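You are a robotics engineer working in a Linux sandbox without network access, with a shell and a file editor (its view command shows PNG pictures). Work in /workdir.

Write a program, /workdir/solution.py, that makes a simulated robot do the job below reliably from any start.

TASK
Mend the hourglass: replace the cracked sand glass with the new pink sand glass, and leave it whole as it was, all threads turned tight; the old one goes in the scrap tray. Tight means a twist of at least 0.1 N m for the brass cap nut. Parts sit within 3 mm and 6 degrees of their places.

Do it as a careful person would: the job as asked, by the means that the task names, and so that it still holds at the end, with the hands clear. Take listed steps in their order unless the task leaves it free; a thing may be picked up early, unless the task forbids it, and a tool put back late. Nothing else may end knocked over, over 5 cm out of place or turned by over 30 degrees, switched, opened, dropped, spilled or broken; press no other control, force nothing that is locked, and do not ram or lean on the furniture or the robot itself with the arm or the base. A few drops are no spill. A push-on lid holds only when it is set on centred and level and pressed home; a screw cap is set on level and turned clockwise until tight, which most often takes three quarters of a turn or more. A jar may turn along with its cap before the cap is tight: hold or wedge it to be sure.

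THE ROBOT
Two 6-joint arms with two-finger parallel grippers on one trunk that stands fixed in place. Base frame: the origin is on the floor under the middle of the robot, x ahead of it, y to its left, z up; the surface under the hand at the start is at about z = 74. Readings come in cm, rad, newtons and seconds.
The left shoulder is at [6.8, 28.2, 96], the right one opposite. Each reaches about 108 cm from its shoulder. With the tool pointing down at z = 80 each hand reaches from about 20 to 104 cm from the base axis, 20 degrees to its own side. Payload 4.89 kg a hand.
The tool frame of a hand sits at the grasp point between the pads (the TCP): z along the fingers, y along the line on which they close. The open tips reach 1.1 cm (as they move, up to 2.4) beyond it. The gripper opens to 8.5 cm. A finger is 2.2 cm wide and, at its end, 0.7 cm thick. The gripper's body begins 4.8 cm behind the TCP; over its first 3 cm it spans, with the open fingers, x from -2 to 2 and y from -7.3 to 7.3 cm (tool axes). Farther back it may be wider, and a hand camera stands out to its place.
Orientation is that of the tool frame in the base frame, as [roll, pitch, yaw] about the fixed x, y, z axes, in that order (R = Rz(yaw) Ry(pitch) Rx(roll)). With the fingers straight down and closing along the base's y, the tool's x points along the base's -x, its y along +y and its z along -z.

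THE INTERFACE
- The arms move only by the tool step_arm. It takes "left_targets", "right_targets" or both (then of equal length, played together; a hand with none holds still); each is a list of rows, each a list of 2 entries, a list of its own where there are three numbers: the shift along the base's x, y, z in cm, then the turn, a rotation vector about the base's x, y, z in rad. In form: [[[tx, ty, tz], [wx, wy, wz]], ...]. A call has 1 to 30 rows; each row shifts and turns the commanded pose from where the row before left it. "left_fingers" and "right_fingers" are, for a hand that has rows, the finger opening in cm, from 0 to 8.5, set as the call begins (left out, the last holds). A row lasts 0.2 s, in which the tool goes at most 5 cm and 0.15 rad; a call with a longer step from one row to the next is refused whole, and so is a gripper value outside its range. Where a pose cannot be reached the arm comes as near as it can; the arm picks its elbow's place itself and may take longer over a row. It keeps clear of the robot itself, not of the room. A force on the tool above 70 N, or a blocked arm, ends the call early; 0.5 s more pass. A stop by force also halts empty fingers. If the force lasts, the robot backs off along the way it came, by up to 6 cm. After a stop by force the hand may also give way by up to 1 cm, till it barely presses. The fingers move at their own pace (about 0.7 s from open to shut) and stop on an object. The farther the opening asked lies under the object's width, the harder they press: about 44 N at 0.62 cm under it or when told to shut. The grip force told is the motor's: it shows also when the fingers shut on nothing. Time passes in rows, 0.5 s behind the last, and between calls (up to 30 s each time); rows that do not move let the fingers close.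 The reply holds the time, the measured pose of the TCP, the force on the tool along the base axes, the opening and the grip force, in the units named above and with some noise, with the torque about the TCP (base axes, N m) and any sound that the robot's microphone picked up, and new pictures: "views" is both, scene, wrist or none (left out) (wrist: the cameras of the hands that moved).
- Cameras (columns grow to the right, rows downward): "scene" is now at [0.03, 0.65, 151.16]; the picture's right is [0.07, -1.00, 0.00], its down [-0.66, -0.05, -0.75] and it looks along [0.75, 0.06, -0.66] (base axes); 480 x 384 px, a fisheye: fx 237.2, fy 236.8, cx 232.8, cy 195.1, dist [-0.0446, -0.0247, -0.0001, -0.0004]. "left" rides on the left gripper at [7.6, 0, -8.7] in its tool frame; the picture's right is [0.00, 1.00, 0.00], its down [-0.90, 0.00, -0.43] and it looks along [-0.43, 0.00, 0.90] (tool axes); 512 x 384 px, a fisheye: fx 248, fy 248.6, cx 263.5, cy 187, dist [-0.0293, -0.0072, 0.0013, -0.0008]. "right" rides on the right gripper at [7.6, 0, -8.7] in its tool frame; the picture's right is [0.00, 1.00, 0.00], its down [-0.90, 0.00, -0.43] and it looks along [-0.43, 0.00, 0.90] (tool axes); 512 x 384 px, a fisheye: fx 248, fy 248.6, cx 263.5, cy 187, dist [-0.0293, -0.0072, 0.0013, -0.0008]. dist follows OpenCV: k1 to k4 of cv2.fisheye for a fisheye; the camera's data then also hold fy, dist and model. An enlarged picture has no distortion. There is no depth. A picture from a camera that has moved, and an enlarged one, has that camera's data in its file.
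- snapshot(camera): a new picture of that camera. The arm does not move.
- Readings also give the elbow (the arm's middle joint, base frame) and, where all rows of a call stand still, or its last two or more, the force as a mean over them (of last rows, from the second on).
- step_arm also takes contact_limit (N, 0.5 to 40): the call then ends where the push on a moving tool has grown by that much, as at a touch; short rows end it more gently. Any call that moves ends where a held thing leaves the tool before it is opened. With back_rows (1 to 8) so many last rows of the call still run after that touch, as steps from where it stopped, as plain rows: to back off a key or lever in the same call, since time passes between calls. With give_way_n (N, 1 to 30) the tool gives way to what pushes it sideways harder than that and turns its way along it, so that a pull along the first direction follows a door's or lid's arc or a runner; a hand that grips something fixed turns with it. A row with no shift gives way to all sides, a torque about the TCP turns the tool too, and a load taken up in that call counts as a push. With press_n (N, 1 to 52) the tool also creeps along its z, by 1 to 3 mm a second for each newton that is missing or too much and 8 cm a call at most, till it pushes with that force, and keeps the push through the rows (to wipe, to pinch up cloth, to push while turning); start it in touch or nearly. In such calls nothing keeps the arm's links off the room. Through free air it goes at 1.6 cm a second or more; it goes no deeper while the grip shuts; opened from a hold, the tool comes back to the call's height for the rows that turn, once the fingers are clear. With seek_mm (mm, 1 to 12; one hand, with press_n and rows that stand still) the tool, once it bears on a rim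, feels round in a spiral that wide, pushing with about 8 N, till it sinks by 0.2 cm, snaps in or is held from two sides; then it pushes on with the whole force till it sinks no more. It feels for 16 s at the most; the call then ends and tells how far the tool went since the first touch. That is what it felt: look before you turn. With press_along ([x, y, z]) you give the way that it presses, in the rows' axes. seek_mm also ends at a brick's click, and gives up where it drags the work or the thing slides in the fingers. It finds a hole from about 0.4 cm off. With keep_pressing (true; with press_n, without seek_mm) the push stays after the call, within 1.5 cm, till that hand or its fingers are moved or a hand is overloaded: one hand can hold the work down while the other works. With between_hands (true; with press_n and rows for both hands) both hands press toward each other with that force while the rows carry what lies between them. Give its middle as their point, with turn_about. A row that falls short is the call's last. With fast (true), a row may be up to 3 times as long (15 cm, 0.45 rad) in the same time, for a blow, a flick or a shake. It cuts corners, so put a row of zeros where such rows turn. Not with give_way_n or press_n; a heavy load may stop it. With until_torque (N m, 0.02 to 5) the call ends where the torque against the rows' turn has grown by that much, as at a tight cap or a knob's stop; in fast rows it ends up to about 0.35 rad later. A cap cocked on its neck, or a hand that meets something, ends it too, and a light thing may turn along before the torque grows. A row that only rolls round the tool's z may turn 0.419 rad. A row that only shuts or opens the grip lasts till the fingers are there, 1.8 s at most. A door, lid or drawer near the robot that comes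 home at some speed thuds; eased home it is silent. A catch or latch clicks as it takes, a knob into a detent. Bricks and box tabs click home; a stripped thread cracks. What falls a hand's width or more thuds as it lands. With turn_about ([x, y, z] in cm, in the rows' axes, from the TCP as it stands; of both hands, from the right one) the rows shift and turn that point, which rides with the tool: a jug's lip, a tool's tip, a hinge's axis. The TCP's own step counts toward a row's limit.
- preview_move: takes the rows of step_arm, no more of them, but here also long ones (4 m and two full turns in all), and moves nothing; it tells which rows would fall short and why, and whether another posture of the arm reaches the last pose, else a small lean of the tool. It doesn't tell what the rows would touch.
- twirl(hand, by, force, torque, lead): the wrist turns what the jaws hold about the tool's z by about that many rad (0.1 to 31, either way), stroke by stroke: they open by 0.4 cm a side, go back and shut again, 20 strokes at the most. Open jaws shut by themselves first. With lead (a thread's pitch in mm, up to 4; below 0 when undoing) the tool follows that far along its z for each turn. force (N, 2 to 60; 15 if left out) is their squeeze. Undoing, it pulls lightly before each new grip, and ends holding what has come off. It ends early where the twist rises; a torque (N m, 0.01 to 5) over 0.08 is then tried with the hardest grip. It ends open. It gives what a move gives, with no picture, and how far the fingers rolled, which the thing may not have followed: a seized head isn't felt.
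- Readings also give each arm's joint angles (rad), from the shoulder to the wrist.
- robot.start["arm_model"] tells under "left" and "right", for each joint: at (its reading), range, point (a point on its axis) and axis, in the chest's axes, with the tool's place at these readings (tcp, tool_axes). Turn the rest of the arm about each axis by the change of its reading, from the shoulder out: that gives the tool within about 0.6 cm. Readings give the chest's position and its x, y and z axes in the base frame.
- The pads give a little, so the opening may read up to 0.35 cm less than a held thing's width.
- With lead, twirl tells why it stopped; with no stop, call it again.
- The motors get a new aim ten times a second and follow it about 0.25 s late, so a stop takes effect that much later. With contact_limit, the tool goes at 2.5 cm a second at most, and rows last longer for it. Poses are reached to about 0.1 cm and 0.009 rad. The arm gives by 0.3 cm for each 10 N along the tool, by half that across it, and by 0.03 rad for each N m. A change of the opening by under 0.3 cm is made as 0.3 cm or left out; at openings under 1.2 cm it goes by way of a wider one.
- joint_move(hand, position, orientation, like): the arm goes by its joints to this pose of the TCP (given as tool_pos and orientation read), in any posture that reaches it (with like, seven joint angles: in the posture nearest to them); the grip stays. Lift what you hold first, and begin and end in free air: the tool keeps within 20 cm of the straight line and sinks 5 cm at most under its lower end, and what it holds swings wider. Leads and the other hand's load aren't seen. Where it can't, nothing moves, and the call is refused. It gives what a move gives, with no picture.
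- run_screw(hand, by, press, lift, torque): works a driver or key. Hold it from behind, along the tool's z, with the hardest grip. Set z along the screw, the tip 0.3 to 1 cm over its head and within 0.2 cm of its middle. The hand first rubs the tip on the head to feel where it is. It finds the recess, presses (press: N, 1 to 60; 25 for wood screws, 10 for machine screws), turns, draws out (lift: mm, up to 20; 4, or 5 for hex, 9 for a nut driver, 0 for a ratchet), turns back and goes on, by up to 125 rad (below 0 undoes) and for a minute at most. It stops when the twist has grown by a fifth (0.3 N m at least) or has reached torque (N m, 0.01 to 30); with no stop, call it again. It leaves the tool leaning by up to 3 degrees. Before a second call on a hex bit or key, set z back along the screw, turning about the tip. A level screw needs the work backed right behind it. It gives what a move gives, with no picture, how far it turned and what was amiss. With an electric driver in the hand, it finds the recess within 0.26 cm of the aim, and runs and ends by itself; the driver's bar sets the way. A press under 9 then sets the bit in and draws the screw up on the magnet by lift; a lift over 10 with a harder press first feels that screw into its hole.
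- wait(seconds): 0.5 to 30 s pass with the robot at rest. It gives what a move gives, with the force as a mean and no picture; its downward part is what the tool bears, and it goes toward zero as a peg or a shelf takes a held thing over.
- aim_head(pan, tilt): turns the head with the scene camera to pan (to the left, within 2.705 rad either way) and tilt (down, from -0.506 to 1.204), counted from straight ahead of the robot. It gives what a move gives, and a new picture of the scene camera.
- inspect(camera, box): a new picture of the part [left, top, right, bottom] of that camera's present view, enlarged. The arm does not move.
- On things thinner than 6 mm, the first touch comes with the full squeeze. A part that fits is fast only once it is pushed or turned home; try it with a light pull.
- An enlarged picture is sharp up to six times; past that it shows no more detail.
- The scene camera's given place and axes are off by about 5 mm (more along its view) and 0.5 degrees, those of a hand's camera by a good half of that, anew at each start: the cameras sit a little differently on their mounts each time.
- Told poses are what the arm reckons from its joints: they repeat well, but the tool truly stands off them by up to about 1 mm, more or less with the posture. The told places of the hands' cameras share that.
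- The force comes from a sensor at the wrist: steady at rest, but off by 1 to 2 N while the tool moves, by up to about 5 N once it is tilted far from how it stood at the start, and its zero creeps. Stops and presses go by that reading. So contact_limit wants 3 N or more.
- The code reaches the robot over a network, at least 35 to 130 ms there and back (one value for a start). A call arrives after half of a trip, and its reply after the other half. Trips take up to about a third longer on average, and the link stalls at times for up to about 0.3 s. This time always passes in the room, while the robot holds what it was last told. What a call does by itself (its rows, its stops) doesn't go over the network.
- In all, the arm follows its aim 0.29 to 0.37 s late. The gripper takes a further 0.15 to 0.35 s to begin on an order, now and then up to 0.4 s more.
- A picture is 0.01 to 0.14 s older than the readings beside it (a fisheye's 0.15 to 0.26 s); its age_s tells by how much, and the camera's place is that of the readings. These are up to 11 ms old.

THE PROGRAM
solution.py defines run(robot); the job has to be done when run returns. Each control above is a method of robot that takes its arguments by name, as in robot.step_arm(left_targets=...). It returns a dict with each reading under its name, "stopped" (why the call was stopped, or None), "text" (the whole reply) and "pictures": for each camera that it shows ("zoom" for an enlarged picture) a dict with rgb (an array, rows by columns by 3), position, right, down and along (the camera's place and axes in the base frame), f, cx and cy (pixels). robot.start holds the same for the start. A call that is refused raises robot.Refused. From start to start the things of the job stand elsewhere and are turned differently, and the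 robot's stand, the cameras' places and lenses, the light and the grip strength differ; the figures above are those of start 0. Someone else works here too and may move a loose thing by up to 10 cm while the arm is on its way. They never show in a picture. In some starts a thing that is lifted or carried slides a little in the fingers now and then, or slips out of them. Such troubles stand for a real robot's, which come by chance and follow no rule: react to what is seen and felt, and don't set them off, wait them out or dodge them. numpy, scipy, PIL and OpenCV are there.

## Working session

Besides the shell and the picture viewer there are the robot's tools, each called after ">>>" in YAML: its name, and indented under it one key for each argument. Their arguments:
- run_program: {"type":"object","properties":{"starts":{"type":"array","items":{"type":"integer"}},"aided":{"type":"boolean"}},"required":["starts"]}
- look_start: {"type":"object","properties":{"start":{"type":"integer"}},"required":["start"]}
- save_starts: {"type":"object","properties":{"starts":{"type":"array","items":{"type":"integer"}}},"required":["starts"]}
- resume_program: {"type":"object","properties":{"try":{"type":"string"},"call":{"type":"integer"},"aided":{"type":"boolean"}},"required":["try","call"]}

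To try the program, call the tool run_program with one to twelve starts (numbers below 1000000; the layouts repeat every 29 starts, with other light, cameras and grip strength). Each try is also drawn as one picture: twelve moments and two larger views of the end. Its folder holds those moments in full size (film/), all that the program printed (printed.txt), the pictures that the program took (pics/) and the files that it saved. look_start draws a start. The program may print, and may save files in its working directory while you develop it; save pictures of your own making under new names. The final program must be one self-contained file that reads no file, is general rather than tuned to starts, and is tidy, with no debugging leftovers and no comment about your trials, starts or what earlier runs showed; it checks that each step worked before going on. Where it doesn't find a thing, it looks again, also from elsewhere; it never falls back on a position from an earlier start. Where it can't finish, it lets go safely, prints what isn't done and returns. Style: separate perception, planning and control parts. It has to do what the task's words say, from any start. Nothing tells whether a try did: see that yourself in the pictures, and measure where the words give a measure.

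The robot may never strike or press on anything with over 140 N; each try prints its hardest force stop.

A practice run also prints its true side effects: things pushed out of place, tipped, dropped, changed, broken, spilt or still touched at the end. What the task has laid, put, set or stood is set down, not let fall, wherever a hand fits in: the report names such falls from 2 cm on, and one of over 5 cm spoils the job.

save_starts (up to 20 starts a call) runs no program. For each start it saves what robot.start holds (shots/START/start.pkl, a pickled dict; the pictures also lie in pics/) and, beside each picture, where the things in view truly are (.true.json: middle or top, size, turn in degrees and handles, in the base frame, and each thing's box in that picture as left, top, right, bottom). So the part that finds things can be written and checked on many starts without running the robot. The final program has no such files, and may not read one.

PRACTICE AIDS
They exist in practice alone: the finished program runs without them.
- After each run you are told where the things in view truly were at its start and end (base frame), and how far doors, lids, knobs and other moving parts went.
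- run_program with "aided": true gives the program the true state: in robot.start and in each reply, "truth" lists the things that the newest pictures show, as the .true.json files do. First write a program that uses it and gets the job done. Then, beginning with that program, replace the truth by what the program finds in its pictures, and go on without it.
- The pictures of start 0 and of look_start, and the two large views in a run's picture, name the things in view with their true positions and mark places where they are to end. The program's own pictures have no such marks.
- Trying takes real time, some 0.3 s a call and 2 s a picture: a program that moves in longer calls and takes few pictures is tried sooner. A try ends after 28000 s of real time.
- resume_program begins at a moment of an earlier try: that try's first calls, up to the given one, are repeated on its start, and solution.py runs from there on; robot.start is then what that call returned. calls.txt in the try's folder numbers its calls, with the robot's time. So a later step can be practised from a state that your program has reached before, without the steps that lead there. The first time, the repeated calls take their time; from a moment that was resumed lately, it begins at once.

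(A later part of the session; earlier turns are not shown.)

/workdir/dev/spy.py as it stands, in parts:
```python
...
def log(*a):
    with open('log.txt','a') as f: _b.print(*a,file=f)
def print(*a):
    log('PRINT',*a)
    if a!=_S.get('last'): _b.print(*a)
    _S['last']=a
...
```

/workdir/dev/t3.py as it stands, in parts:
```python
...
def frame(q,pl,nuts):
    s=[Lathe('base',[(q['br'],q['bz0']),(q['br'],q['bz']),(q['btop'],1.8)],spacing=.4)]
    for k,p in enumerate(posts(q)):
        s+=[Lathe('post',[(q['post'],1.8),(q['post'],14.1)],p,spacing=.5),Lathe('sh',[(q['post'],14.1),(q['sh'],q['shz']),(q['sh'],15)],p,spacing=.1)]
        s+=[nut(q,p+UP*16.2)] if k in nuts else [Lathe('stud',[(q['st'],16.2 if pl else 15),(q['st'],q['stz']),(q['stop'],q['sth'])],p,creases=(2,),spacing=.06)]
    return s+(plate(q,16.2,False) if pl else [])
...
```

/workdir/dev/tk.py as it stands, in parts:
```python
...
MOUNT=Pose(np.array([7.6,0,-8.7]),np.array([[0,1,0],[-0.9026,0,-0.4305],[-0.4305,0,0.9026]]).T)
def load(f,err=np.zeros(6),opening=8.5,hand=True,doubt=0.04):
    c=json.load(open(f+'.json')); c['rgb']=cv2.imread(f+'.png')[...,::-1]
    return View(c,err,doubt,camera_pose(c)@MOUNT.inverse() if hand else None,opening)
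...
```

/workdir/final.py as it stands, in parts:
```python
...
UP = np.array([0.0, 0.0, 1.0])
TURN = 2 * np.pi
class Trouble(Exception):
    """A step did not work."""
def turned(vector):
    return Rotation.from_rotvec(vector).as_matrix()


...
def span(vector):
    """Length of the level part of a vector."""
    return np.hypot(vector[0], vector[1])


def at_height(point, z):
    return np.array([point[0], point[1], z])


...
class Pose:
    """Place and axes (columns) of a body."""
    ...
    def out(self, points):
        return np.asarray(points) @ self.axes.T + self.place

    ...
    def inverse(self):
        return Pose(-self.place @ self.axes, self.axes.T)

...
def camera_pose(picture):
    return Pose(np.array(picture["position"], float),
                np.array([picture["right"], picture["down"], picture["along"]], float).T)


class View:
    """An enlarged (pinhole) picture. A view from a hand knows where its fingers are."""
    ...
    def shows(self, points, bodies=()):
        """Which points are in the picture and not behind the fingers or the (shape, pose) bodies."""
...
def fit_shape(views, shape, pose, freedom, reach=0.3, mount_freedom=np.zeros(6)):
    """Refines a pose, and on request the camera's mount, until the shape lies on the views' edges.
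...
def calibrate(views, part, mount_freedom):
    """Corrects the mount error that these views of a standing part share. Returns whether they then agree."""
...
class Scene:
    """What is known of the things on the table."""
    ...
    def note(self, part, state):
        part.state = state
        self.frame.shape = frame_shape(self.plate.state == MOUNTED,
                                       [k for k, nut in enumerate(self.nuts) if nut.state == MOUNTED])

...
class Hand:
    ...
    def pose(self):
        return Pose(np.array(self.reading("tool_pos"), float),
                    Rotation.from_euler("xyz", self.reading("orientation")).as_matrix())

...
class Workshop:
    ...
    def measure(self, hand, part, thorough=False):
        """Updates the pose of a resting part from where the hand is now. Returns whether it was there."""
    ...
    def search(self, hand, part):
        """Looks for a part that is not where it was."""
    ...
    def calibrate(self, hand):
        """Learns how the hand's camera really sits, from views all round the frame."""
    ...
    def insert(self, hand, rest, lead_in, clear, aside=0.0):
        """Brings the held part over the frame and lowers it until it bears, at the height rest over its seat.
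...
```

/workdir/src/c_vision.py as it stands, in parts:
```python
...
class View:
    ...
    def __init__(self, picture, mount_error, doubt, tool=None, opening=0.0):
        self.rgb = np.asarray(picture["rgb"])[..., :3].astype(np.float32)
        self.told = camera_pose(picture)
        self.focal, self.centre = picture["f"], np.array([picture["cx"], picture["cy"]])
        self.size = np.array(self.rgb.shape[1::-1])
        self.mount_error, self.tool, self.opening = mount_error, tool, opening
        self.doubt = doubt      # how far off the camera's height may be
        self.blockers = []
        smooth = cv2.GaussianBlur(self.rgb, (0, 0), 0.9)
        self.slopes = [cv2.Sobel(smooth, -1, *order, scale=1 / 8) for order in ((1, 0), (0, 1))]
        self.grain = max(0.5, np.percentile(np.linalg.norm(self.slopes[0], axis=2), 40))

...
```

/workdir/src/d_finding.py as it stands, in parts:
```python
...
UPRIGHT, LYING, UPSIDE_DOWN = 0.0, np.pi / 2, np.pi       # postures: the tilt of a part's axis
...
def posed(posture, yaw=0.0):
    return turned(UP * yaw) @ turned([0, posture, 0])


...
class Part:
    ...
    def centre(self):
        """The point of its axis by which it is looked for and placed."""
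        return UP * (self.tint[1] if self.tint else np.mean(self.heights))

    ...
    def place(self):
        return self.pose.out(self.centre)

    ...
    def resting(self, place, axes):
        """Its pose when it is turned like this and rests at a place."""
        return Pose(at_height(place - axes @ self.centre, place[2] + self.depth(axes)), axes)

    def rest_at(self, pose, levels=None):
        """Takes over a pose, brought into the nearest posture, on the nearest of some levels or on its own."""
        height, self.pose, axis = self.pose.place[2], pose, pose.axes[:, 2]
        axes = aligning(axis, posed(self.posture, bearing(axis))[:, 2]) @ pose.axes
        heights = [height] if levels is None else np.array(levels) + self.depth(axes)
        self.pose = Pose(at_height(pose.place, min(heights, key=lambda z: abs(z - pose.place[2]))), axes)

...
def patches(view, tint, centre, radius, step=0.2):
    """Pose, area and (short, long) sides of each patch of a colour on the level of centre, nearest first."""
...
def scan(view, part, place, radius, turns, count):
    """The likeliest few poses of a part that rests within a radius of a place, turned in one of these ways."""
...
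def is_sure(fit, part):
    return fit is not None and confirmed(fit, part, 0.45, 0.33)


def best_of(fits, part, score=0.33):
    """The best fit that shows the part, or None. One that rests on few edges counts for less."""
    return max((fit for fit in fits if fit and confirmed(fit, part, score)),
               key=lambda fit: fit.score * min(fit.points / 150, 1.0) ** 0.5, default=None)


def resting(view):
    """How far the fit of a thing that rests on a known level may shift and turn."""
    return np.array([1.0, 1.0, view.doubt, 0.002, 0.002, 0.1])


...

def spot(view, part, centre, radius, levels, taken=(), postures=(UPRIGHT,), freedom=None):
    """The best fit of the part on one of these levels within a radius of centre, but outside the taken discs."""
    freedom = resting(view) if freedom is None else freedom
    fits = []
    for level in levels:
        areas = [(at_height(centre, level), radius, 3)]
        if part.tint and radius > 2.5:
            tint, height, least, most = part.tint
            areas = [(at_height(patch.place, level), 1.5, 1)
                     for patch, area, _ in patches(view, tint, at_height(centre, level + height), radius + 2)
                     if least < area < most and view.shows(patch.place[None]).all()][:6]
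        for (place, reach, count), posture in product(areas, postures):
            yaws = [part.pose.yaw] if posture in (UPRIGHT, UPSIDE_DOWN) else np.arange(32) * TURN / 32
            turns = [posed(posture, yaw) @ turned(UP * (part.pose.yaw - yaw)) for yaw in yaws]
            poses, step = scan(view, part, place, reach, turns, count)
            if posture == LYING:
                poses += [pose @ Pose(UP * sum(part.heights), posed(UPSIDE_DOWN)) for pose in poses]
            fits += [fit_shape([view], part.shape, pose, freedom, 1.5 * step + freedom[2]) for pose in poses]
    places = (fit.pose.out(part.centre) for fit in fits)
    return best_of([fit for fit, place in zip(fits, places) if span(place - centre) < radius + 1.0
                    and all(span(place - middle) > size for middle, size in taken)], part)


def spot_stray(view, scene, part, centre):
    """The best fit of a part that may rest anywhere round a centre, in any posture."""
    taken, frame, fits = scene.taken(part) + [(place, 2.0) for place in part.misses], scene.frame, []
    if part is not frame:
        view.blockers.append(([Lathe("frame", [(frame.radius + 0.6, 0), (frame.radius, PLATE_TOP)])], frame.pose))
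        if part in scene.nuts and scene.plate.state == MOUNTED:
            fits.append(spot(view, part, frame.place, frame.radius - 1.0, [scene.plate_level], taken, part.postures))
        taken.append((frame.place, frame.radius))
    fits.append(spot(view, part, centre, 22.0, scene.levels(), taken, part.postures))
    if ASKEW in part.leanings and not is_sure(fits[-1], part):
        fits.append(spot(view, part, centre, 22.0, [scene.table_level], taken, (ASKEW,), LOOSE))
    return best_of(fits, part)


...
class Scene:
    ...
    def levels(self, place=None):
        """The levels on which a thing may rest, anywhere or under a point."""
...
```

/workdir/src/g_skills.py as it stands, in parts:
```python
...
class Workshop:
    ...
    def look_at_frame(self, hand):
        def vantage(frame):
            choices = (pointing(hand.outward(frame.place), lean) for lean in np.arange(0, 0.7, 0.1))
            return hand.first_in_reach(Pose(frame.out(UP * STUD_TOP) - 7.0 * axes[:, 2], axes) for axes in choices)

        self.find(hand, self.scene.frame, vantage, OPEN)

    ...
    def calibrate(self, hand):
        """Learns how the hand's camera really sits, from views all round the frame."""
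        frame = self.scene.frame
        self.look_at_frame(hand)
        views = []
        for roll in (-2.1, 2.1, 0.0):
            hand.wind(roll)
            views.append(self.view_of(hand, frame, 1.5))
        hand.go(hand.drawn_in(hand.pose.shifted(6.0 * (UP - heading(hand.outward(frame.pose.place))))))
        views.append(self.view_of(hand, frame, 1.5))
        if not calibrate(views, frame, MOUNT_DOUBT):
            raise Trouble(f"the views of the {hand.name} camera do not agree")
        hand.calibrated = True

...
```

```bash
cd /workdir && sed -n 455,506p runs/051_start119/log.txt | cut -c1-200; cat dev/tk.py
```

```text
[320] set_down.lower.go l t=547.5 p=[72.42, 22.05, 76.79] tilt=[-4.  8.] q6=-0.19 F=[-0.3, 0.1, 1.3] Mz=0.02 w=2.09 g=13.6 STOP stopped in row 10 (left hand): the force on the tool changed by as much 
[321] set_down.let_go.set_fingers l t=548.9 p=[72.42, 22.04, 76.79] tilt=[-4.  8.] q6=-0.19 F=[-0.1, 0.1, 0.6] Mz=0.01 w=3.2 g=0.1  
[322] set_down.let_go.go l t=550.6 p=[72.39, 22.06, 81.34] tilt=[-4.  8.] q6=-0.19 F=[0.1, -0.1, -0.1] Mz=-0.01 w=3.2 g=0.1  
[324] view_round.look.enlarge ZOOM {'camera': 'left', 'box': [218, 150, 308, 240]}
   T frame [67.9, 3.7, 82.5] -80.0 0 | pink [92.5, 22.1, 81.2] -88.0 0 | plate [67.9, 3.7, 90.0] -80.0 0 | nut [72.0, 36.1, 75.0] -151.0 0 | nut [71.9, 29.0, 75.0] -163.0 0 | nut [72.5, 22.1, 75.0] -1
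   FIT nut [72.53 21.99 74.  ] yaw -151.8 tilt 0.0 d=[ 0.04  0.02 -0.  ] s=0.72 err= w=3.2 nut:0.72
STATE 7 check the right camera call 324
== STEP check the right camera 550.6
[325] travel.cross.go l t=553.6 p=[72.38, 22.05, 99.0] tilt=[-4.  8.] q6=-0.19 F=[-0.3, 0.4, -0.3] Mz=0.0 w=3.2 g=0.0  
[326] travel.cross.go l t=556.1 p=[46.01, 38.05, 109.94] tilt=[  4. -10.] q6=-0.251 F=[0.0, 0.5, -0.5] Mz=0.0 w=3.2 g=0.0  
[329] travel.cross.go r t=559.6 p=[68.77, 3.46, 98.92] tilt=[ 4. -2.] q6=-0.173 F=[-0.1, 0.1, 0.3] Mz=0.0 w=8.53 g=0.0  
[330] find.travel.go r t=560.7 p=[68.93, 3.3, 98.05] tilt=[-4. -1.] q6=-0.176 F=[-0.5, 0.2, -0.2] Mz=0.01 w=8.53 g=0.1  
[332] view_round.look.enlarge ZOOM {'camera': 'right', 'box': [161, 75, 361, 275]}
   T frame [67.9, 3.7, 82.5] -80.0 0 | pink [92.5, 22.1, 81.2] -88.0 0 | plate [67.9, 3.7, 90.0] -80.0 0 | nut [72.0, 36.1, 75.0] -151.0 0 | nut [71.9, 29.0, 75.0] -163.0 0 | nut [72.5, 22.1, 75.0] -1
   FIT base [68.47  3.58 73.69] yaw 2.9 tilt 0.0 d=[-0.42  0.22 -0.31] s=0.20 err= w=8.53 base:0.48 knob:0.16 plate:0.20 post2:0.08 stud0:0.20 stud1:0.08 stud2:0.24
   FIT base [68.19  3.66 73.58] yaw 11.5 tilt 0.0 d=[ 0.18  0.14 -0.42] s=0.31 err= w=8.53 base:0.37 knob:0.39 plate:0.32 stud0:0.66 stud1:0.06 stud2:0.03
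   FIT base [68.25  3.41 73.96] yaw 9.2 tilt 0.0 d=[-0.07  0.05 -0.04] s=0.23 err= w=8.53 base:0.17 knob:0.18 plate:0.19 stud0:0.27 stud1:0.58 stud2:0.05
   FIT base [67.97  3.92 73.86] yaw 12.8 tilt 0.0 d=[ 0.05  0.08 -0.14] s=0.21 err= w=8.53 base:0.28 knob:0.10 plate:0.21 stud0:0.11 stud1:0.10 stud2:0.55
   FIT base [68.36  3.64 73.26] yaw 10.0 tilt 0.8 d=[ 0.36  0.12 -0.74] s=0.57 err= w=8.53 base:0.34 knob:0.48 plate:0.68 post2:0.74 stud0:0.54 stud1:0.55 stud2:0.57
   FIT base [68.47  3.56 73.59] yaw 7.2 tilt 0.9 d=[ 0.14  0.2  -0.41] s=0.27 err= w=8.53 base:0.45 knob:0.25 plate:0.24 stud0:0.23 stud1:0.55 stud2:0.08
   FIT base [68.05  3.7  73.77] yaw 13.4 tilt 0.9 d=[ 0.12 -0.14 -0.23] s=0.24 err= w=8.53 base:0.30 knob:0.09 plate:0.25 post2:0.85 stud0:0.09 stud1:0.11 stud2:0.68
   FIT base [66.83  4.27 74.43] yaw 10.2 tilt 4.2 d=[ 0.05  0.04 -0.02] s=0.26 err= w=8.53 base:0.17 knob:0.26 plate:0.19 stud0:0.74 stud1:0.16 stud2:0.05
   FIT base [68.61  2.18 73.95] yaw 6.9 tilt 5.1 d=[ 0.39  0.08 -0.51] s=0.25 err= w=8.53 base:0.16 knob:0.40 plate:0.09 post2:0.04 stud0:0.19 stud1:0.61 stud2:0.14
   FIT base [66.59  3.61 74.39] yaw 12.6 tilt 4.8 d=[ 0.02  0.17 -0.07] s=0.27 err= w=8.53 base:0.05 knob:0.36 plate:0.19 post2:0.13 stud0:0.74 stud1:0.05 stud2:0.18
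[333] calibrate.wind r t=588.5 p=[68.93, 3.29, 98.03] tilt=[-0. -5.] q6=-2.094 F=[-0.1, 0.1, -0.1] Mz=0.02 w=8.53 g=0.2  
[335] view_round.look.enlarge ZOOM {'camera': 'right', 'box': [156, 72, 367, 283]}
   T frame [67.9, 3.7, 82.5] -80.0 0 | pink [92.5, 22.1, 81.2] -88.0 0 | plate [67.9, 3.7, 90.0] -80.0 0 | nut [72.0, 36.1, 75.0] -151.0 0 | nut [71.9, 29.0, 75.0] -163.0 0 | nut [72.5, 22.1, 75.0] -1
[336] calibrate.wind r t=592.6 p=[68.97, 3.3, 98.04] tilt=[2. 2.] q6=2.103 F=[-0.2, -0.1, -0.3] Mz=-0.01 w=8.53 g=0.1  
[338] view_round.look.enlarge ZOOM {'camera': 'right', 'box': [144, 56, 365, 278]}
   T frame [67.9, 3.7, 82.5] -80.0 0 | pink [92.5, 22.1, 81.2] -88.0 0 | plate [67.9, 3.7, 90.0] -80.0 0 | nut [72.0, 36.1, 75.0] -151.0 0 | nut [71.9, 29.0, 75.0] -163.0 0 | cracked [67.9, 3.7, 82.3]
[339] calibrate.wind r t=595.8 p=[68.95, 3.31, 98.03] tilt=[-2.  3.] q6=-0.003 F=[0.5, 0.1, -0.1] Mz=0.0 w=8.53 g=0.1  
[341] view_round.look.enlarge ZOOM {'camera': 'right', 'box': [161, 61, 378, 278]}
   T frame [67.9, 3.7, 82.5] -80.0 0 | pink [92.5, 22.1, 81.2] -88.0 0 | plate [67.9, 3.7, 90.0] -80.0 0 | nut [72.0, 36.1, 75.0] -151.0 0 | nut [71.9, 29.0, 75.0] -163.0 0 | nut [72.5, 22.1, 75.0] -1
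[342] calibrate.go r t=598.3 p=[64.12, -0.32, 104.0] tilt=[0. 4.] q6=-0.016 F=[0.4, 0.1, -0.4] Mz=-0.01 w=8.53 g=0.0  
[344] view_round.look.enlarge ZOOM {'camera': 'right', 'box': [196, 105, 362, 272]}
   T frame [67.9, 3.7, 82.5] -80.0 0 | pink [92.5, 22.1, 81.2] -88.0 0 | plate [67.9, 3.7, 90.0] -80.0 0 | nut [72.0, 36.1, 75.0] -151.0 0 | nut [71.9, 29.0, 75.0] -163.0 0 | nut [72.5, 22.1, 75.0] -1
   FIT base [67.72  4.07 73.19] yaw 9.8 tilt 0.0 d=[-0.05  0.   -0.06] s=0.61 err= w=8.53 base:0.40 knob:0.60 plate:0.83 post0:0.08 stud0:0.57 stud1:0.63 stud2:0.37
   FIT base [67.71  4.07 73.19] yaw 9.8 tilt 0.0 d=[ 0.29  0.01 -0.06] s=0.61 err= w=8.53 base:0.41 knob:0.60 plate:0.83 post0:0.08 stud0:0.57 stud1:0.62 stud2:0.37
   FIT base [67.72  4.07 73.19] yaw 9.8 tilt 0.0 d=[-0.05  0.35 -0.06] s=0.61 err= w=8.53 base:0.40 knob:0.60 plate:0.83 post0:0.08 stud0:0.57 stud1:0.62 stud2:0.37
   FIT base [67.84  3.32 73.2 ] yaw 10.0 tilt 0.0 d=[-0.07 -0.04 -0.06] s=0.52 err= w=8.53 base:0.82 knob:0.19 plate:0.80 stud0:0.50 stud1:0.45 stud2:0.30
   FIT base [67.84  3.32 73.2 ] yaw 10.0 tilt 0.0 d=[ 0.02  0.33 -0.06] s=0.52 err= w=8.53 base:0.81 knob:0.19 plate:0.80 stud0:0.51 stud1:0.43 stud2:0.30
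   FIT base [67.84  3.32 73.2 ] yaw 10.0 tilt 0.0 d=[ 0.3  -0.04 -0.06] s=0.52 err= w=8.53 base:0.82 knob:0.19 plate:0.80 stud0:0.51 stud1:0.43 stud2:0.30
   FIT base [68.43  3.8  73.17] yaw 10.1 tilt 0.0 d=[ 0.07  0.08 -0.08] s=0.61 err= w=8.53 base:0.74 knob:0.57 plate:0.69 stud0:0.60 stud1:0.53 stud2:0.51
   FIT base [68.43  3.8  73.17] yaw 10.2 tilt 0.0 d=[-0.2  -0.19 -0.08] s=0.61 err= w=8.53 base:0.74 knob:0.57 plate:0.69 stud0:0.60 stud1:0.53 stud2:0.51
   FIT base [68.43  3.8  73.17] yaw 10.1 tilt 0.0 d=[ 0.16 -0.27 -0.08] s=0.61 err= w=8.53 base:0.76 knob:0.56 plate:0.68 stud0:0.60 stud1:0.53 stud2:0.53
   FIT base [68.39  3.81 73.17] yaw 9.9 tilt 0.0 d=[ 0.02 -0.01 -0.08] s=0.57 err= w=8.53 base:0.49 knob:0.59 plate:0.66 post1:0.06 post2:0.40 stud0:0.56 stud1:0.55 stud2:0.62
   FIT base [68.39  3.81 73.17] yaw 9.9 tilt 0.0 d=[ 0.3   0.26 -0.08] s=0.57 err= w=8.53 base:0.49 knob:0.59 plate:0.66 post1:0.06 post2:0.40 stud0:0.56 stud1:0.55 stud2:0.61
   FIT base [68.52  3.95 72.92] yaw 14.2 tilt 0.0 d=[-0.21  0.04 -0.34] s=0.38 err= w=8.53 base:0.66 knob:0.33 plate:0.66 post1:0.30 post2:0.16 stud0:0.10 stud1:0.27 stud2:0.11
   FIT base [67.99  3.74 73.26] yaw 9.6 tilt 0.0 d=[ 0.01  0.01 -0.  ] s=0.57 err=[0.134, -0.3557, -0.2406, -0.0006, -0.0008, 0.0055] w=8.53 base:0.58 knob:0.49 plate:0.74 post0:0.14 post1:0.14 post2:
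   FIT base [67.99  3.75 73.26] yaw 9.5 tilt 0.1 d=[-0.    0.01 -0.  ] s=0.57 err=[0.1301, -0.3519, -0.2412, -0.0004, -0.0007, 0.0074] w=8.53 base:0.62 knob:0.49 plate:0.74 post0:0.17 post1:0.14 post2
STATE 8 take the end plate off call 344
== STEP take the end plate off 598.3
import json,glob,sys,time,re
for _f in sorted(glob.glob('/workdir/src/[a-d]_*.py')): exec(open(_f).read())
np.set_printoptions(precision=3,suppress=True,linewidth=200)
MOUNT=Pose(np.array([7.6,0,-8.7]),np.array([[0,1,0],[-0.9026,0,-0.4305],[-0.4305,0,0.9026]]).T)
def load(f,err=np.zeros(6),opening=8.5,hand=True,doubt=0.04):
    c=json.load(open(f+'.json')); c['rgb']=cv2.imread(f+'.png')[...,::-1]
    return View(c,err,doubt,camera_pose(c)@MOUNT.inverse() if hand else None,opening)
def draw(v,bodies,k=2):
    im=cv2.resize(v.rgb[...,::-1].astype('u1'),None,fx=k,fy=k,interpolation=cv2.INTER_CUBIC)
    for s,p in bodies:
        t=Trace(v,s,p)
        for u in t.pixels: cv2.circle(im,tuple(int(x) for x in np.round(((u+.5)*k-.5)*8)),6,(0,255,0),-1,shift=3)
    return im
def sup(f): return ' '.join(f'{k}:{v:.2f}' for k,v in sorted(f.support.items()))
def desc(f): return f'{f.pose.place} yaw {np.degrees(f.pose.yaw):.2f} tilt {np.degrees(f.pose.tilt):.2f} score {f.score:.2f}'
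```

```bash
cd /workdir && cp -r src src_v51 && python3 - <<'E'
import re
p='src/d_finding.py'; s=open(p).read()
s=s.replace('''    freedom = resting(view) if freedom is None else freedom
    fits = []
    for level in levels:
''','''    freedom = resting(view) if freedom is None else freedom
    fits = []
    for level in np.add.outer(levels, view.height_errors).ravel():
''')
open(p,'w').write(s)
p='src/c_vision.py'; s=open(p).read()
s=s.replace('''        self.doubt = doubt      # how far off the camera's height may be
''','''        self.doubt = doubt      # how far off the camera's height may be
        self.height_errors = [0.0, -2.2 * doubt, 2.2 * doubt] if tool is not None and doubt > 0.1 else [0.0]
''')
open(p,'w').write(s)
p='src/g_skills.py'; s=open(p).read()
s=s.replace('''        frame = self.scene.frame
        self.look_at_frame(hand)
        views = []
''','''        frame = self.scene.frame
        level = frame.pose.place[2]
        self.look_at_frame(hand)
        frame.rest_at(Pose(at_height(frame.pose.place, level), frame.pose.axes), self.scene.levels(frame.place))
        views = []
''')
open(p,'w').write(s)
E
ls runs/051_start119/ runs/051_start119/pics | head -40; ls runs/051_start119/pics | wc -l; cat build.sh; cat dev/spy.py
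```

```text
runs/051_start119/:
calls.txt
film
film.png
log.txt
pics
printed.txt
solution.py
state_01.pkl
state_02.pkl
state_03.pkl
state_04.pkl
state_05.pkl
state_06.pkl
state_07.pkl
state_08.pkl
state_09.pkl

runs/051_start119/pics:
000_left.json
000_left.png
000_right.json
000_right.png
000_scene.json
000_scene.png
003_scene.json
003_scene.png
005_zoom.json
005_zoom.png
023_zoom.json
023_zoom.png
026_zoom.json
026_zoom.png
030_zoom.json
030_zoom.png
033_zoom.json
033_zoom.png
038_zoom.json
038_zoom.png
053_zoom.json
198
#!/bin/bash
cd /workdir; cat src/[a-z]_*.py > final.py; if [ "$1" = final ]; then cp final.py solution.py; else cat final.py dev/spy.py "$@" > solution.py; fi; python3 -m py_compile solution.py && wc -l final.py


# ---- dev logging (not part of the final program)
import builtins as _b, time as _t, traceback as _tb, sys as _s
np.set_printoptions(precision=2, suppress=True, linewidth=250)
_S=dict(n=0,truth=None,t=0)
def log(*a):
    with open('log.txt','a') as f: _b.print(*a,file=f)
def print(*a):
    log('PRINT',*a)
    if a!=_S.get('last'): _b.print(*a)
    _S['last']=a
def _tr():
    T=_S['truth'] or []
    return ' | '.join(f"{t['name'].split()[-1] if 'glass'!=t['name'].split()[-1] else t['name'].split()[0]} {t.get('centre',t.get('top'))} {t.get('yaw')} {t.get('tilt')}" for t in T)
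class _Spy:
    def __init__(s,r): s._r=r; s.start=r.start; s.Refused=r.Refused
    def __getattr__(s,name):
        def call(**kw):
            rep=getattr(s._r,name)(**kw); _S['n']+=1; n=_S['n']; who=[f.name for f in _tb.extract_stack()[-8:-1] if f.name not in('call','play','run','attempt','st','ch','_run','w')][-3:]
            if rep.get('truth'): _S['truth']=rep['truth']
            if name=='step_arm':
                h='left' if 'left_targets' in kw else 'right'; R=Rotation.from_euler('xyz',rep[h+'_orientation']).as_matrix(); _S['t']=rep['time_s']
                extra=[l for l in rep['text'].split('\n') if l.strip() and not l.startswith(('left_','right_','time_s','chest','head pan','left joints allow','right joints allow','stopped in','stops so far'))]
                log(f"[{n}] {'.'.join(who)} {h[0]} t={rep['time_s']} p={rep[h+'_tool_pos']} tilt={np.round(R[:2,2]*1000)} q6={rep[h+'_joint angles'][6]} F={rep[h+'_contact_force']} Mz={rep[h+'_moment'][2]} w={rep[h+'_grip_width']} g={rep[h+'_grip_force']}",('STOP '+rep['stopped'][:150]) if rep['stopped'] else '',('EXTRA '+str(extra)) if extra else '')
            elif name=='inspect':
                log(f"[{n}] {'.'.join(who)} ZOOM {kw}")
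                if rep.get('truth'): log('   T',_tr())
            elif name=='preview_move' and 'short' in rep['text']: log(f"[{n}] preview",np.round(kw.get('left_targets',kw.get('right_targets'))[-1],1).ravel(),rep['text'][:90].replace('\n',' '))
            return rep
        return call
_fit=fit_shape
def fit_shape(views,shape,pose,*a,**k):
    f=_fit(views,shape,pose,*a,**k); v=views[0]
    if shape[0].name=='stud': return f
    log(f"   FIT {shape[0].name} {f.pose.place} yaw {np.degrees(f.pose.yaw):.1f} tilt {np.degrees(f.pose.tilt):.1f} d={f.pose.place-pose.place} s={f.score:.2f} err={np.round(v.mount_error+f.mount_change,4).tolist() if len(views)>1 else ''} w={v.opening}",' '.join(f'{k}:{x:.2f}' for k,x in sorted(f.support.items())))
    return f
_attempt=Mending.attempt
def _parts(j): s=j.scene; return [s.frame,s.plate,*s.nuts,s.old_glass,s.new_glass]
def _dump(j,name):
    import pickle
    s=j.scene; P=lambda p: p and (p.place,p.axes); st=j.link.robot.start
    lens=lambda l:{k:(np.shape(v) if k=='rgb' else v) for k,v in l.items()}
    if s.table is None or _S.get('resumed'): return
    d=dict(start={k:v for k,v in st.items() if k not in('pictures','truth','text')},lenses={k:lens(v) for k,v in st['pictures'].items()},head=lens(j.head.lens),
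      level=s.table_level,bare=np.round(s.table[1]*4).clip(-127,127).astype('i1'),tray=P(s.tray),parts=[(p.state,P(p.pose)) for p in _parts(j)],
      hands={h.name:(h.mount_error,h.calibrated) for h in(j.left,j.right)},work=j.work_place,home=P(j.home),carrier=j.carrier.name,bad=j.bad_spots,name=name,call=_S['n'])
    _S['k']=_S.get('k',0)+1; pickle.dump(d,open(f"state_{_S['k']:02d}.pkl",'wb')); log('STATE',_S['k'],name,'call',_S['n'])
def w(self,name,step,*a):
    _dump(self,name)
    def st(*a):
        log('== STEP',name,_S['t'])
        try: return step(*a)
        except Trouble: log('TB',' < '.join(f.name for f in _tb.extract_tb(_s.exc_info()[2])[::-1])); raise
    return _attempt(self,name,st,*a)
Mending.attempt=w
_nh=nut_height
def nut_height(*a):
    r=_nh(*a); log('   NUTHEIGHT',r); return r
_ch=Workshop.check_hold
def ch(self,hand):
    b=hand.hold; _ch(self,hand); a=hand.hold; p=UP*hand.grip.height
    log('   HOLD',hand.part.name,'shift',a.out(p)-b.out(p),'turn',np.degrees(turn_between(b.axes,a.axes)),'at',a.out(p))
Workshop.check_hold=ch
_run=run
def run(robot): _run(_Spy(robot)); log('END',_S['t'],_t.process_time())
_so=stud_offset
def stud_offset(*a):
    r=_so(*a); log('   STUD',r); return r
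_tt=Mending.twist_to
def tt(self,nut,aim):
    r=_tt(self,nut,aim); log('   TWIST',aim,r); return r
Mending.twist_to=tt
```

```bash
cd /workdir && cat > dev/cal1.py <<'E'
import sys; sys.path.insert(0,'/workdir/dev')
from tk import *
SRC=sys.argv[1]
for _f in sorted(glob.glob(f'/workdir/{SRC}/[a-g]_*.py')): exec(open(_f).read())
import pickle
rng=np.random.default_rng(int(sys.argv[2]))
def sequences(run):
    pics=sorted(glob.glob(f'runs/{run}/pics/*_zoom.png'),key=lambda f:int(f.split('/')[-1].split('_')[0])); k=-1; out=[]; cur=None; state=None
    for l in open(f'runs/{run}/log.txt'):
        if l.startswith('STATE'): state=int(l.split()[1])
        if l.startswith('== STEP'):
            cur=dict(name=l[8:28],pics=[],state=state) if ('bring the' in l or 'check the right' in l) else None
            if cur: out.append(cur)
        if 'ZOOM' in l:
            k+=1
            if cur is not None and 'err' not in cur: cur['pics'].append(pics[k][:-4])
        m=re.search(r'FIT base \[([^\]]*)\].*err=\[([^\]]*)\]',l)
        if m and cur is not None: cur['err']=np.array(eval(m.group(2))); cur['z']=float(m.group(1).split()[2])
    return [c for c in out if 'err' in c and len(c['pics'])==5]
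class FakeHand:
    def __init__(s,pics,shift): s.pics=list(pics); s.shift=shift; s.mount_error=np.zeros(6); s.calibrated=False; s.part=None; s.name='x'; s.pose=Pose(np.zeros(3))
    def look(s,points):
        f=s.pics.pop(0); c=json.load(open(f+'.json')); c['rgb']=cv2.imread(f+'.png')[...,::-1]
        tool=camera_pose(c)@MOUNT.inverse(); c['position']=camera_pose(c).out(s.shift)
        return View(c,s.mount_error,0.4,tool,8.5)
    def wind(s,r): pass
    def go(s,*a): pass
    def drawn_in(s,p): return p
    def outward(s,p): return 0.0
for run in sys.argv[3:]:
  for c in sequences(run):
    d=pickle.load(open(f"runs/{run}/state_{c['state']:02d}.pkl",'rb'))
    true=c['err'][:3].copy()
    if run=='051_start119' and 'right' in c['name']: true+=np.array([0,0,0])
    for want in ([*rng.normal(0,0.3,2),1.5],[*rng.normal(0,0.3,2),-1.5],None):
        if want is None and run!='051_start119': continue
        w=Workshop.__new__(Workshop); s=w.scene=Scene(d['level'])
        ticks=np.arange(-42,42,0.5); s.table=((np.array([76,0,74.])+np.stack([*np.meshgrid(ticks,ticks),np.zeros((168,168))],axis=-1)).reshape(-1,3),d['bare']/4)
        s.tray=Pose(*d['tray'])
        for p,(st,po) in zip([s.frame,s.plate,*s.nuts,s.old_glass,s.new_glass],d['parts']): p.pose=Pose(*po); s.note(p,st)
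        shift=np.zeros(3) if want is None else true-np.array(want)
        h=FakeHand(c['pics'],shift); t=time.time()
        def laf(hand):
            if not w.measure(hand,s.frame): raise Trouble('not seen')
        w.look_at_frame=laf
        try: w.calibrate(h); r=f'z={s.frame.pose.place[2]:.2f} off={h.mount_error[:3]-(true-shift)}'
        except Trouble as e: r=f'FAIL {e}'
        print(run,c['name'][:15],np.round(true-shift,2),r,f'{time.time()-t:.0f}s',flush=True)
E
(OMP_NUM_THREADS=1 timeout 560 python3 dev/cal1.py src 1 051_start119 051_start116 048_start109 048_start112 > /tmp/c1.txt 2>&1 &) ; OMP_NUM_THREADS=1 timeout 560 python3 dev/cal1.py src_v51 1 051_start119 051_start116 048_start109 048_start112 > /tmp/c0.txt 2>&1; sleep 100; echo OLD; cat /tmp/c0.txt; echo NEW; cat /tmp/c1.txt
```

```text
Still running in the background as job /tmp/bash_jobs.1000/cb5cccbf4a14 (pid 10753).
```

```bash
sleep 60; echo OLD; cat /tmp/c0.txt; echo NEW; cat /tmp/c1.txt
```

```text
OLD
051_start119 bring the hourg [0.1  0.25 1.5 ] z=75.82 off=[ 0.     0.482 -1.02 ] 42s
051_start119 bring the hourg [ 0.1  -0.39 -1.5 ] FAIL not seen 26s
051_start119 bring the hourg [-0.2  -0.11  0.17] z=74.70 off=[-0.  0. -0.] 28s
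051_start119 check the right [0.27 0.13 1.5 ] z=74.00 off=[ 0.003  0.318 -0.673] 38s
051_start119 check the right [-0.16  0.17 -1.5 ] FAIL not seen 26s
051_start119 check the right [ 0.13 -0.35 -0.24] z=73.26 off=[-0. -0. -0.] 51s
051_start116 bring the hourg [0.11 0.09 1.5 ] z=76.00 off=[ 0.001  0.556 -1.172] 28s
051_start116 bring the hourg [ 0.01  0.16 -1.5 ] FAIL not seen 25s
051_start116 check the right [-0.22 -0.05  1.5 ] FAIL not seen 24s
051_start116 check the right [-0.14  0.18 -1.5 ] FAIL not seen 26s
048_start109 bring the hourg [ 0.01 -0.09  1.5 ] z=75.83 off=[ 0.003  0.498 -1.041] 57s
048_start109 bring the hourg [-0.23 -0.08 -1.5 ] FAIL not seen 29s
048_start109 check the right [ 0.   -0.08  1.5 ] FAIL not seen 25s
048_start109 check the right [ 0.39  0.3  -1.5 ] FAIL not seen 24s
048_start112 bring the hourg [-0.81 -0.57  1.5 ] z=76.06 off=[ 0.01   0.584 -1.224] 53s
048_start112 bring the hourg [-0.05 -0.13 -1.5 ] FAIL not seen 26s
NEW
051_start119 bring the hourg [0.1  0.25 1.5 ] z=74.70 off=[-0.  0. -0.] 117s
051_start119 bring the hourg [ 0.1  -0.39 -1.5 ] z=74.70 off=[-0.  0. -0.] 115s
051_start119 bring the hourg [-0.2  -0.11  0.17] z=74.70 off=[-0.  0. -0.] 78s
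051_start119 check the right [0.27 0.13 1.5 ] z=74.00 off=[ 0.003  0.319 -0.673] 112s
051_start119 check the right [-0.16  0.17 -1.5 ] FAIL not seen 77s
```

```bash
cd /workdir && pkill -f cal1.py; python3 - <<'E'
p='src/d_finding.py'; s=open(p).read()
a=s.index('def spot(view, part, centre'); b=s.index('def spot_stray')
s=s[:a]+'''def fits_near(view, part, centre, radius, postures, freedom):
    """Fits from the likeliest poses of a part that rests on the level of centre."""
    areas = [(centre, radius, 3)]
    if part.tint and radius > 2.5:
        tint, height, least, most = part.tint
        areas = [(at_height(patch.place, centre[2]), 1.5, 1)
                 for patch, area, _ in patches(view, tint, centre + UP * height, radius + 2)
                 if least < area < most and view.shows(patch.place[None]).all()][:6]
    for (place, reach, count), posture in product(areas, postures):
        yaws = [part.pose.yaw] if posture in (UPRIGHT, UPSIDE_DOWN) else np.arange(32) * TURN / 32
        turns = [posed(posture, yaw) @ turned(UP * (part.pose.yaw - yaw)) for yaw in yaws]
        poses, step = scan(view, part, place, reach, turns, count)
        if posture == LYING:
            poses += [pose @ Pose(UP * sum(part.heights), posed(UPSIDE_DOWN)) for pose in poses]
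        yield from (fit_shape([view], part.shape, pose, freedom, 1.5 * step + freedom[2]) for pose in poses)


def spot(view, part, centre, radius, levels, taken=(), postures=(UPRIGHT,), freedom=None):
    """The best fit of the part on one of these levels within a radius of centre, but outside the taken discs."""
    def is_in_bounds(place):
        return span(place - centre) < radius + 1.0 and all(span(place - middle) > size for middle, size in taken)

    freedom = resting(view) if freedom is None else freedom
    best = None
    for error in view.height_errors:
        fits = [fit for level in levels
                for fit in fits_near(view, part, at_height(centre, level + error), radius, postures, freedom)]
        best = best_of([best, *(fit for fit in fits if is_in_bounds(fit.pose.out(part.centre)))], part)
        if is_sure(best, part):
            break
    return best


'''+s[b:]
open(p,'w').write(s)
p='dev/cal1.py'; s=open(p).read()
s=s.replace("true+=np.array([0,0,0])","true+=np.array([0.003,0.319,-0.673])").replace("if want is None and run!='051_start119': continue","pass")
open(p,'w').write(s)
E
(OMP_NUM_THREADS=1 timeout 1100 python3 dev/cal1.py src 1 051_start119 051_start116 048_start110 > /tmp/c1.txt 2>&1 &) ; (OMP_NUM_THREADS=1 timeout 1100 python3 dev/cal1.py src 2 048_start109 048_start112 051_start118 > /tmp/c0.txt 2>&1 &) ; sleep 5; grep -n "HOLD pink\|PRINT" runs/051_start116/log.txt runs/051_start118/log.txt | cut -c1-200; grep -n "GLASS_GRIP\b" src/e_planning.py; cat src/e_planning.py
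```

```text
runs/051_start116/log.txt:574:   HOLD pink glass shift [-0.01 -0.1  -0.03] turn [-0.4  -0.04  0.19] at [-0.   -0.05  1.12]
runs/051_start116/log.txt:611:   HOLD pink glass shift [ 0.02 -0.01 -0.  ] turn [-0.07 -0.14  0.15] at [ 0.01 -0.06  1.12]
runs/051_start116/log.txt:654:   HOLD pink glass shift [0.16 0.01 0.19] turn [-3.48 -0.48  1.09] at [ 0.17 -0.05  1.31]
runs/051_start116/log.txt:656:PRINT Trouble in 'put the pink glass in': the pink glass has slid in the fingers.
runs/051_start116/log.txt:683:   HOLD pink glass shift [0. 0. 0.] turn [-0.06  0.03 -0.02] at [ 0.17 -0.05  1.31]
runs/051_start116/log.txt:712:   HOLD pink glass shift [-0.03  0.    0.02] turn [-0.09  0.12 -0.01] at [ 0.15 -0.05  1.33]
runs/051_start116/log.txt:761:   HOLD pink glass shift [-0.06 -0.02  0.01] turn [ 0.01  0.14 -0.09] at [-0.06 -0.06  1.19]
runs/051_start116/log.txt:792:   HOLD pink glass shift [ 0.06 -0.01 -0.04] turn [ 0.04 -0.36  0.1 ] at [-0.01 -0.07  1.16]
runs/051_start116/log.txt:817:   HOLD pink glass shift [ 0.13 -0.03  0.18] turn [ 3.13 -0.31 -1.07] at [ 0.12 -0.1   1.34]
runs/051_start116/log.txt:1336:PRINT The hourglass is mended.
runs/051_start118/log.txt:596:   HOLD pink glass shift [-0.04  0.15  0.02] turn [ 0.51  0.05 -0.25] at [-0.01  0.12  1.15]
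runs/051_start118/log.txt:606:   HOLD pink glass shift [ 0.01 -0.01  0.  ] turn [-0.07 -0.05 -0.01] at [-0.    0.11  1.16]
runs/051_start118/log.txt:625:   HOLD pink glass shift [ 0.11 -0.02  0.23] turn [ 1.75 -0.52 -0.65] at [0.11 0.09 1.38]
runs/051_start118/log.txt:644:   HOLD pink glass shift [ 0.03 -0.01  0.08] turn [ 2.89  0.15 -0.93] at [0.14 0.08 1.46]
runs/051_start118/log.txt:646:PRINT Trouble in 'put the pink glass in': the pink glass has slid in the fingers.
runs/051_start118/log.txt:652:   HOLD pink glass shift [ 0. -0. -0.] turn [ 0.   -0.01 -0.04] at [0.14 0.08 1.46]
runs/051_start118/log.txt:660:   HOLD pink glass shift [-0.06  0.01  0.04] turn [ 0.03  0.4  -0.06] at [0.08 0.09 1.5 ]
runs/051_start118/log.txt:680:   HOLD pink glass shift [-0.12  0.14  0.06] turn [ 0.51  0.13 -0.29] at [-0.13  0.11  1.21]
runs/051_start118/log.txt:690:   HOLD pink glass shift [ 0.15 -0.02  0.22] turn [ 2.53 -0.57 -0.84] at [0.02 0.09 1.44]
runs/051_start118/log.txt:1257:PRINT The hourglass is mended.
38:GLASS_GRIP = Grip(10.09, 1.1, 5.9, 4.2, 4.75, 7.0, np.radians(17.5))
39:GLASS_GRIPS = Grips(GLASS_GRIP, replace(GLASS_GRIP, height=2.9, lean=0.0), replace(GLASS_GRIP, lean=np.radians(-55)))


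# ---------------------------------------------------------------------------
# Planning
# ---------------------------------------------------------------------------

FINGERS_DOWN = np.diag([-1.0, 1.0, -1.0])
FINGER_REACH = 2.42     # of the nearly shut fingers, beyond the TCP
FINGER_HALF_WIDTH = 1.1
OPEN = 8.5


@dataclass
class Grip:
    """How a part is held."""
    height: float       # over the part's origin, of the point of its axis at which the fingers aim
    beyond: float       # how far that point lies beyond the TCP
    open: float         # opening on the way in and out
    shut: float         # opening asked for to hold it
    width: float        # opening that it then reads
    stand_off: float    # from how far before the grasp the part is looked at
    lean: float = 0.0   # of the hand; below zero its camera is on the upper side
    play: float = 0.07  # how far the part may be off that lean when it goes into the frame
    sides: tuple = (0.0,)   # angles that may be between the hand's heading and the axis of a lying part


@dataclass
class Grips:
    """The grips for a part. A toppled one is stood up by quarter turns between two opposite leans of the hand."""
    usual: Grip
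    from_above: Grip = None     # it lies, and is to be laid elsewhere
    to_stand_up: Grip = None    # it lies
    to_lay_down: Grip = None    # it is upside down


NUT_GRIP = Grip(1.17, 1.58, 3.2, 1.7, 2.05, 4.5)
KNOB_GRIP = Grip(0.8, 1.8, 3.6, 1.4, 2.0, 5.5, play=0.45)
GLASS_GRIP = Grip(10.09, 1.1, 5.9, 4.2, 4.75, 7.0, np.radians(17.5))
GLASS_GRIPS = Grips(GLASS_GRIP, replace(GLASS_GRIP, height=2.9, lean=0.0), replace(GLASS_GRIP, lean=np.radians(-55)))
NUT_SIDES = np.radians([0, 90, 15, -15, 75, 105, 30, -30, 60, 120, 45, -45])       # the fingers turn it square
GRIPS = {"cap nut": Grips(NUT_GRIP, replace(NUT_GRIP, open=3.6, sides=NUT_SIDES),
                          replace(NUT_GRIP, height=0.56, beyond=2.42, lean=np.radians(-55)),
                          replace(NUT_GRIP, height=0.47, beyond=1.49, lean=np.radians(35))),
         "end plate": Grips(KNOB_GRIP, Grip(-0.6, 6.3, 3.6, 0.6, 1.15, 5.5, sides=(np.pi / 2,)),
                            replace(KNOB_GRIP, height=1.0, lean=np.radians(-78)),
                            Grip(-1.5, 2.05, 6.6, 4.5, 5.15, 5.5, np.radians(12))),
         "hourglass": Grips(replace(KNOB_GRIP, height=PLATE_TOP + KNOB_GRIP.height, shut=0.0)),
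         "cracked glass": GLASS_GRIPS,
         "pink glass": GLASS_GRIPS}


def pointing(yaw=0.0, lean=0.0):
    """Tool axes with the fingers down, leaning so that they point towards the heading yaw."""
    return turned(UP * yaw) @ turned([0, -lean, 0]) @ FINGERS_DOWN


def levelled(axes):
    return aligning(axes[:, 2], -UP) @ axes


def lean_of(axes):
    return angle_between(axes[:, 2], -UP)


def way_out(axes):
    """The direction in which a hand leaves a part."""
    return UP if lean_of(axes) < 0.8 else -axes[:, 2]


def grasp(grip, pose, axes):
    """Tool pose for a grip on a part. A hand that leans more takes it higher, so that the fingertips reach no lower."""
    raised = FINGER_HALF_WIDTH * np.sin(max(lean_of(axes) - abs(grip.lean), 0.0))
    return Pose(pose.out(UP * grip.height) + UP * raised - axes[:, 2] * grip.beyond, axes)


def grasp_choices(part, outward, scene):
    """Grips and grasps of a resting part that keep the hand off other things, the roomiest and handiest first."""
    grips, leans, choices = GRIPS[part.name], np.arange(0, 0.75, 0.1), []
    grip = {UPRIGHT: grips.usual, LYING: grips.from_above, UPSIDE_DOWN: grips.to_lay_down}[part.posture]
    sides, leans = [(side, abs(side)) for side in np.arange(-11, 12) * 0.25], leans[leans + grip.lean < 0.8]
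    if part.posture == LYING:
        along = wrapped(bearing(part.pose.axes[:, 2]) - outward)
        sides = [(side, abs(side) + 3 * rank) for rank, offset in enumerate(grip.sides)
                 for side in wrapped(along + offset + np.array([0.0, np.pi])) if abs(side) < 2.8]
        leans = np.r_[leans, -leans[1:]]
        choices += [(0.0, grips.to_stand_up, along, 0.0)] * int(abs(along) < 0.7 and abs(part.pose.tilt - LYING) < 0.2)
    choices += [(awkward + 12 * abs(lean), grip, side, lean) for (side, awkward), lean in product(sides, leans)]
    for margin, off_centre in product((0.3, 0.0, -0.3, -0.6, -0.9, -1.3), (0.0, 0.5, -0.5)):
        obstacles = scene.obstacles(margin, part)
        for _, grip, side, lean in sorted(choices, key=lambda choice: choice[0]):
            goal = grasp(grip, part.pose, pointing(outward + side, grip.lean + lean))
            goal = goal.shifted(off_centre * heading(outward + side))
            is_new = all(np.linalg.norm(turn_between(goal.axes, axes)) > 0.22 for axes in part.foiled)
            if is_new and is_clear(goal.out(hand_hull(grip.open, grip.width)), obstacles):
                yield grip, goal


def axes_in_frame(part, frame, outward):
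    """Tool axes for a part in the frame. For a glass, leaning over one post keeps the finger links off the others."""
    lean = GRIPS[part.name].usual.lean
    return pointing(outward + wrapped(frame.yaw + np.pi - outward, TURN / 3) if lean else outward, lean)


def squared(grip, hold):
    """How a part sits once the fingers have pressed its axis along or across the line on which they close."""
    axis, point = hold.axes[:, 2], UP * grip.height
    goal = axis * ([0, 1, 0] if abs(axis[1]) > 0.7 else [1, 0, 1])
    axes = aligning(axis, goal / np.linalg.norm(goal)) @ hold.axes
    return Pose(hold.out(point) - axes @ point, axes)


def is_fit_for_frame(grip, hold):
    """Whether a part that is held like this can be put into the frame."""
    ideal = grasp(grip, Pose(np.zeros(3)), pointing(0.0, grip.lean)).inverse()
    point = UP * grip.height
    return (angle_between(hold.axes[:, 2], ideal.axes[:, 2]) < grip.play
            and np.linalg.norm(hold.out(point) - ideal.out(point)) < 0.9)


def setting(hold, pose, axes, keyed=False):
    """Tool pose, near these axes, that brings the held part onto the axis of a pose and, if keyed, to its turn."""
    axes = pose.axes @ hold.axes.T if keyed else aligning(axes @ hold.axes[:, 2], pose.axes[:, 2]) @ axes
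    return Pose(pose.place - axes @ hold.place, axes)


@lru_cache
def hand_hull(opening, gap=0.0):
    """Points of fingers, gripper, camera and wrist in the tool frame, but for a gap between the fingers."""
    tips, links = opening / 2 + 1.0, 4.6 + 0.32 * opening
    depths, widths, lengths = zip((-22.0, 12.0, 12.0), (-17.0, 5.0, 5.0), (-12.0, 4.5, 4.5), (-7.5, 4.4, links),
                                  (-5.5, 2.2, links), (-3.5, 2.0, links), (-1.5, 2.0, (tips + links) / 2 + 0.5),
                                  (0.0, 1.1, tips + 0.5), (FINGER_REACH, 1.1, tips))
    points = [(a * np.interp(z, depths, widths), y, z) for z in np.linspace(depths[0], depths[-1], 17)
              for a in (-1, 0, 1) for b in (-1, 1)
              for y in b * np.linspace(gap / 2 * (z > -4), np.interp(z, depths, lengths), 3)]
    points += [(x, y, z) for x in (5.0, 7.6, 10.2) for y in (-2.6, 0.0, 2.6) for z in (-7.0, -12.0)]
    return np.array(points)


def is_clear(points, obstacles):
    for middle, radius, top in obstacles:
        low = points[points[:, 2] < top]
        if np.any(np.linalg.norm((low - middle)[:, :2], axis=1) < radius):
            return False
    return True


def crossing(points, start, goal, floor, obstacles):
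    """The lowest ends, over two poses and not under floor, of a straight way that takes these tool points clear."""
    turn = turn_between(start.axes, goal.axes)
    shares = np.linspace(0, 1, int(span(goal.place - start.place) + 8 * np.linalg.norm(turn)) + 2)
    while True:
        first, last = (Pose(at_height(pose.place, max(pose.place[2], floor)), pose.axes) for pose in (start, goal))
        swept = [first.nudged(share * np.r_[last.place - first.place, turn]).out(points) for share in shares]
        if is_clear(np.vstack(swept), obstacles):
            return first, last
        floor = max(floor, min(start.place[2], goal.place[2])) + 1.0


def free_spot(table, wish, room, taken, within):
    """The point of the bare table nearest to a wish with this much room, outside some discs and inside others."""
    points, bare = table
    good = bare >= room
    for middle, radius in taken:
        good &= np.linalg.norm((points - middle)[:, :2], axis=1) >= radius
    for middle, radius in within:
        good &= np.linalg.norm((points - middle)[:, :2], axis=1) <= radius
    if not good.any():
        raise Trouble("there is no free spot on the table")
    return points[good][np.argmin(np.linalg.norm((points[good] - wish)[:, :2], axis=1))]


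def clear_of(place, middle, distance):
    """The point nearest to a place that keeps a distance from a middle."""
    return place + heading(bearing(place - middle)) * max(distance - span(place - middle), 0.0)


def tray_spots(tray, root):
    """Places on the tray's floor, from near its middle to its corner next to an arm's root."""
    corner = np.r_[np.sign(tray.into(root)[:2]) * (TRAY_SIZE / 2 - 3.8), 0.0]
    return [tray.out(share * corner + UP * TRAY_FLOOR) for share in (0.3, 0.65, 1.0)]
```

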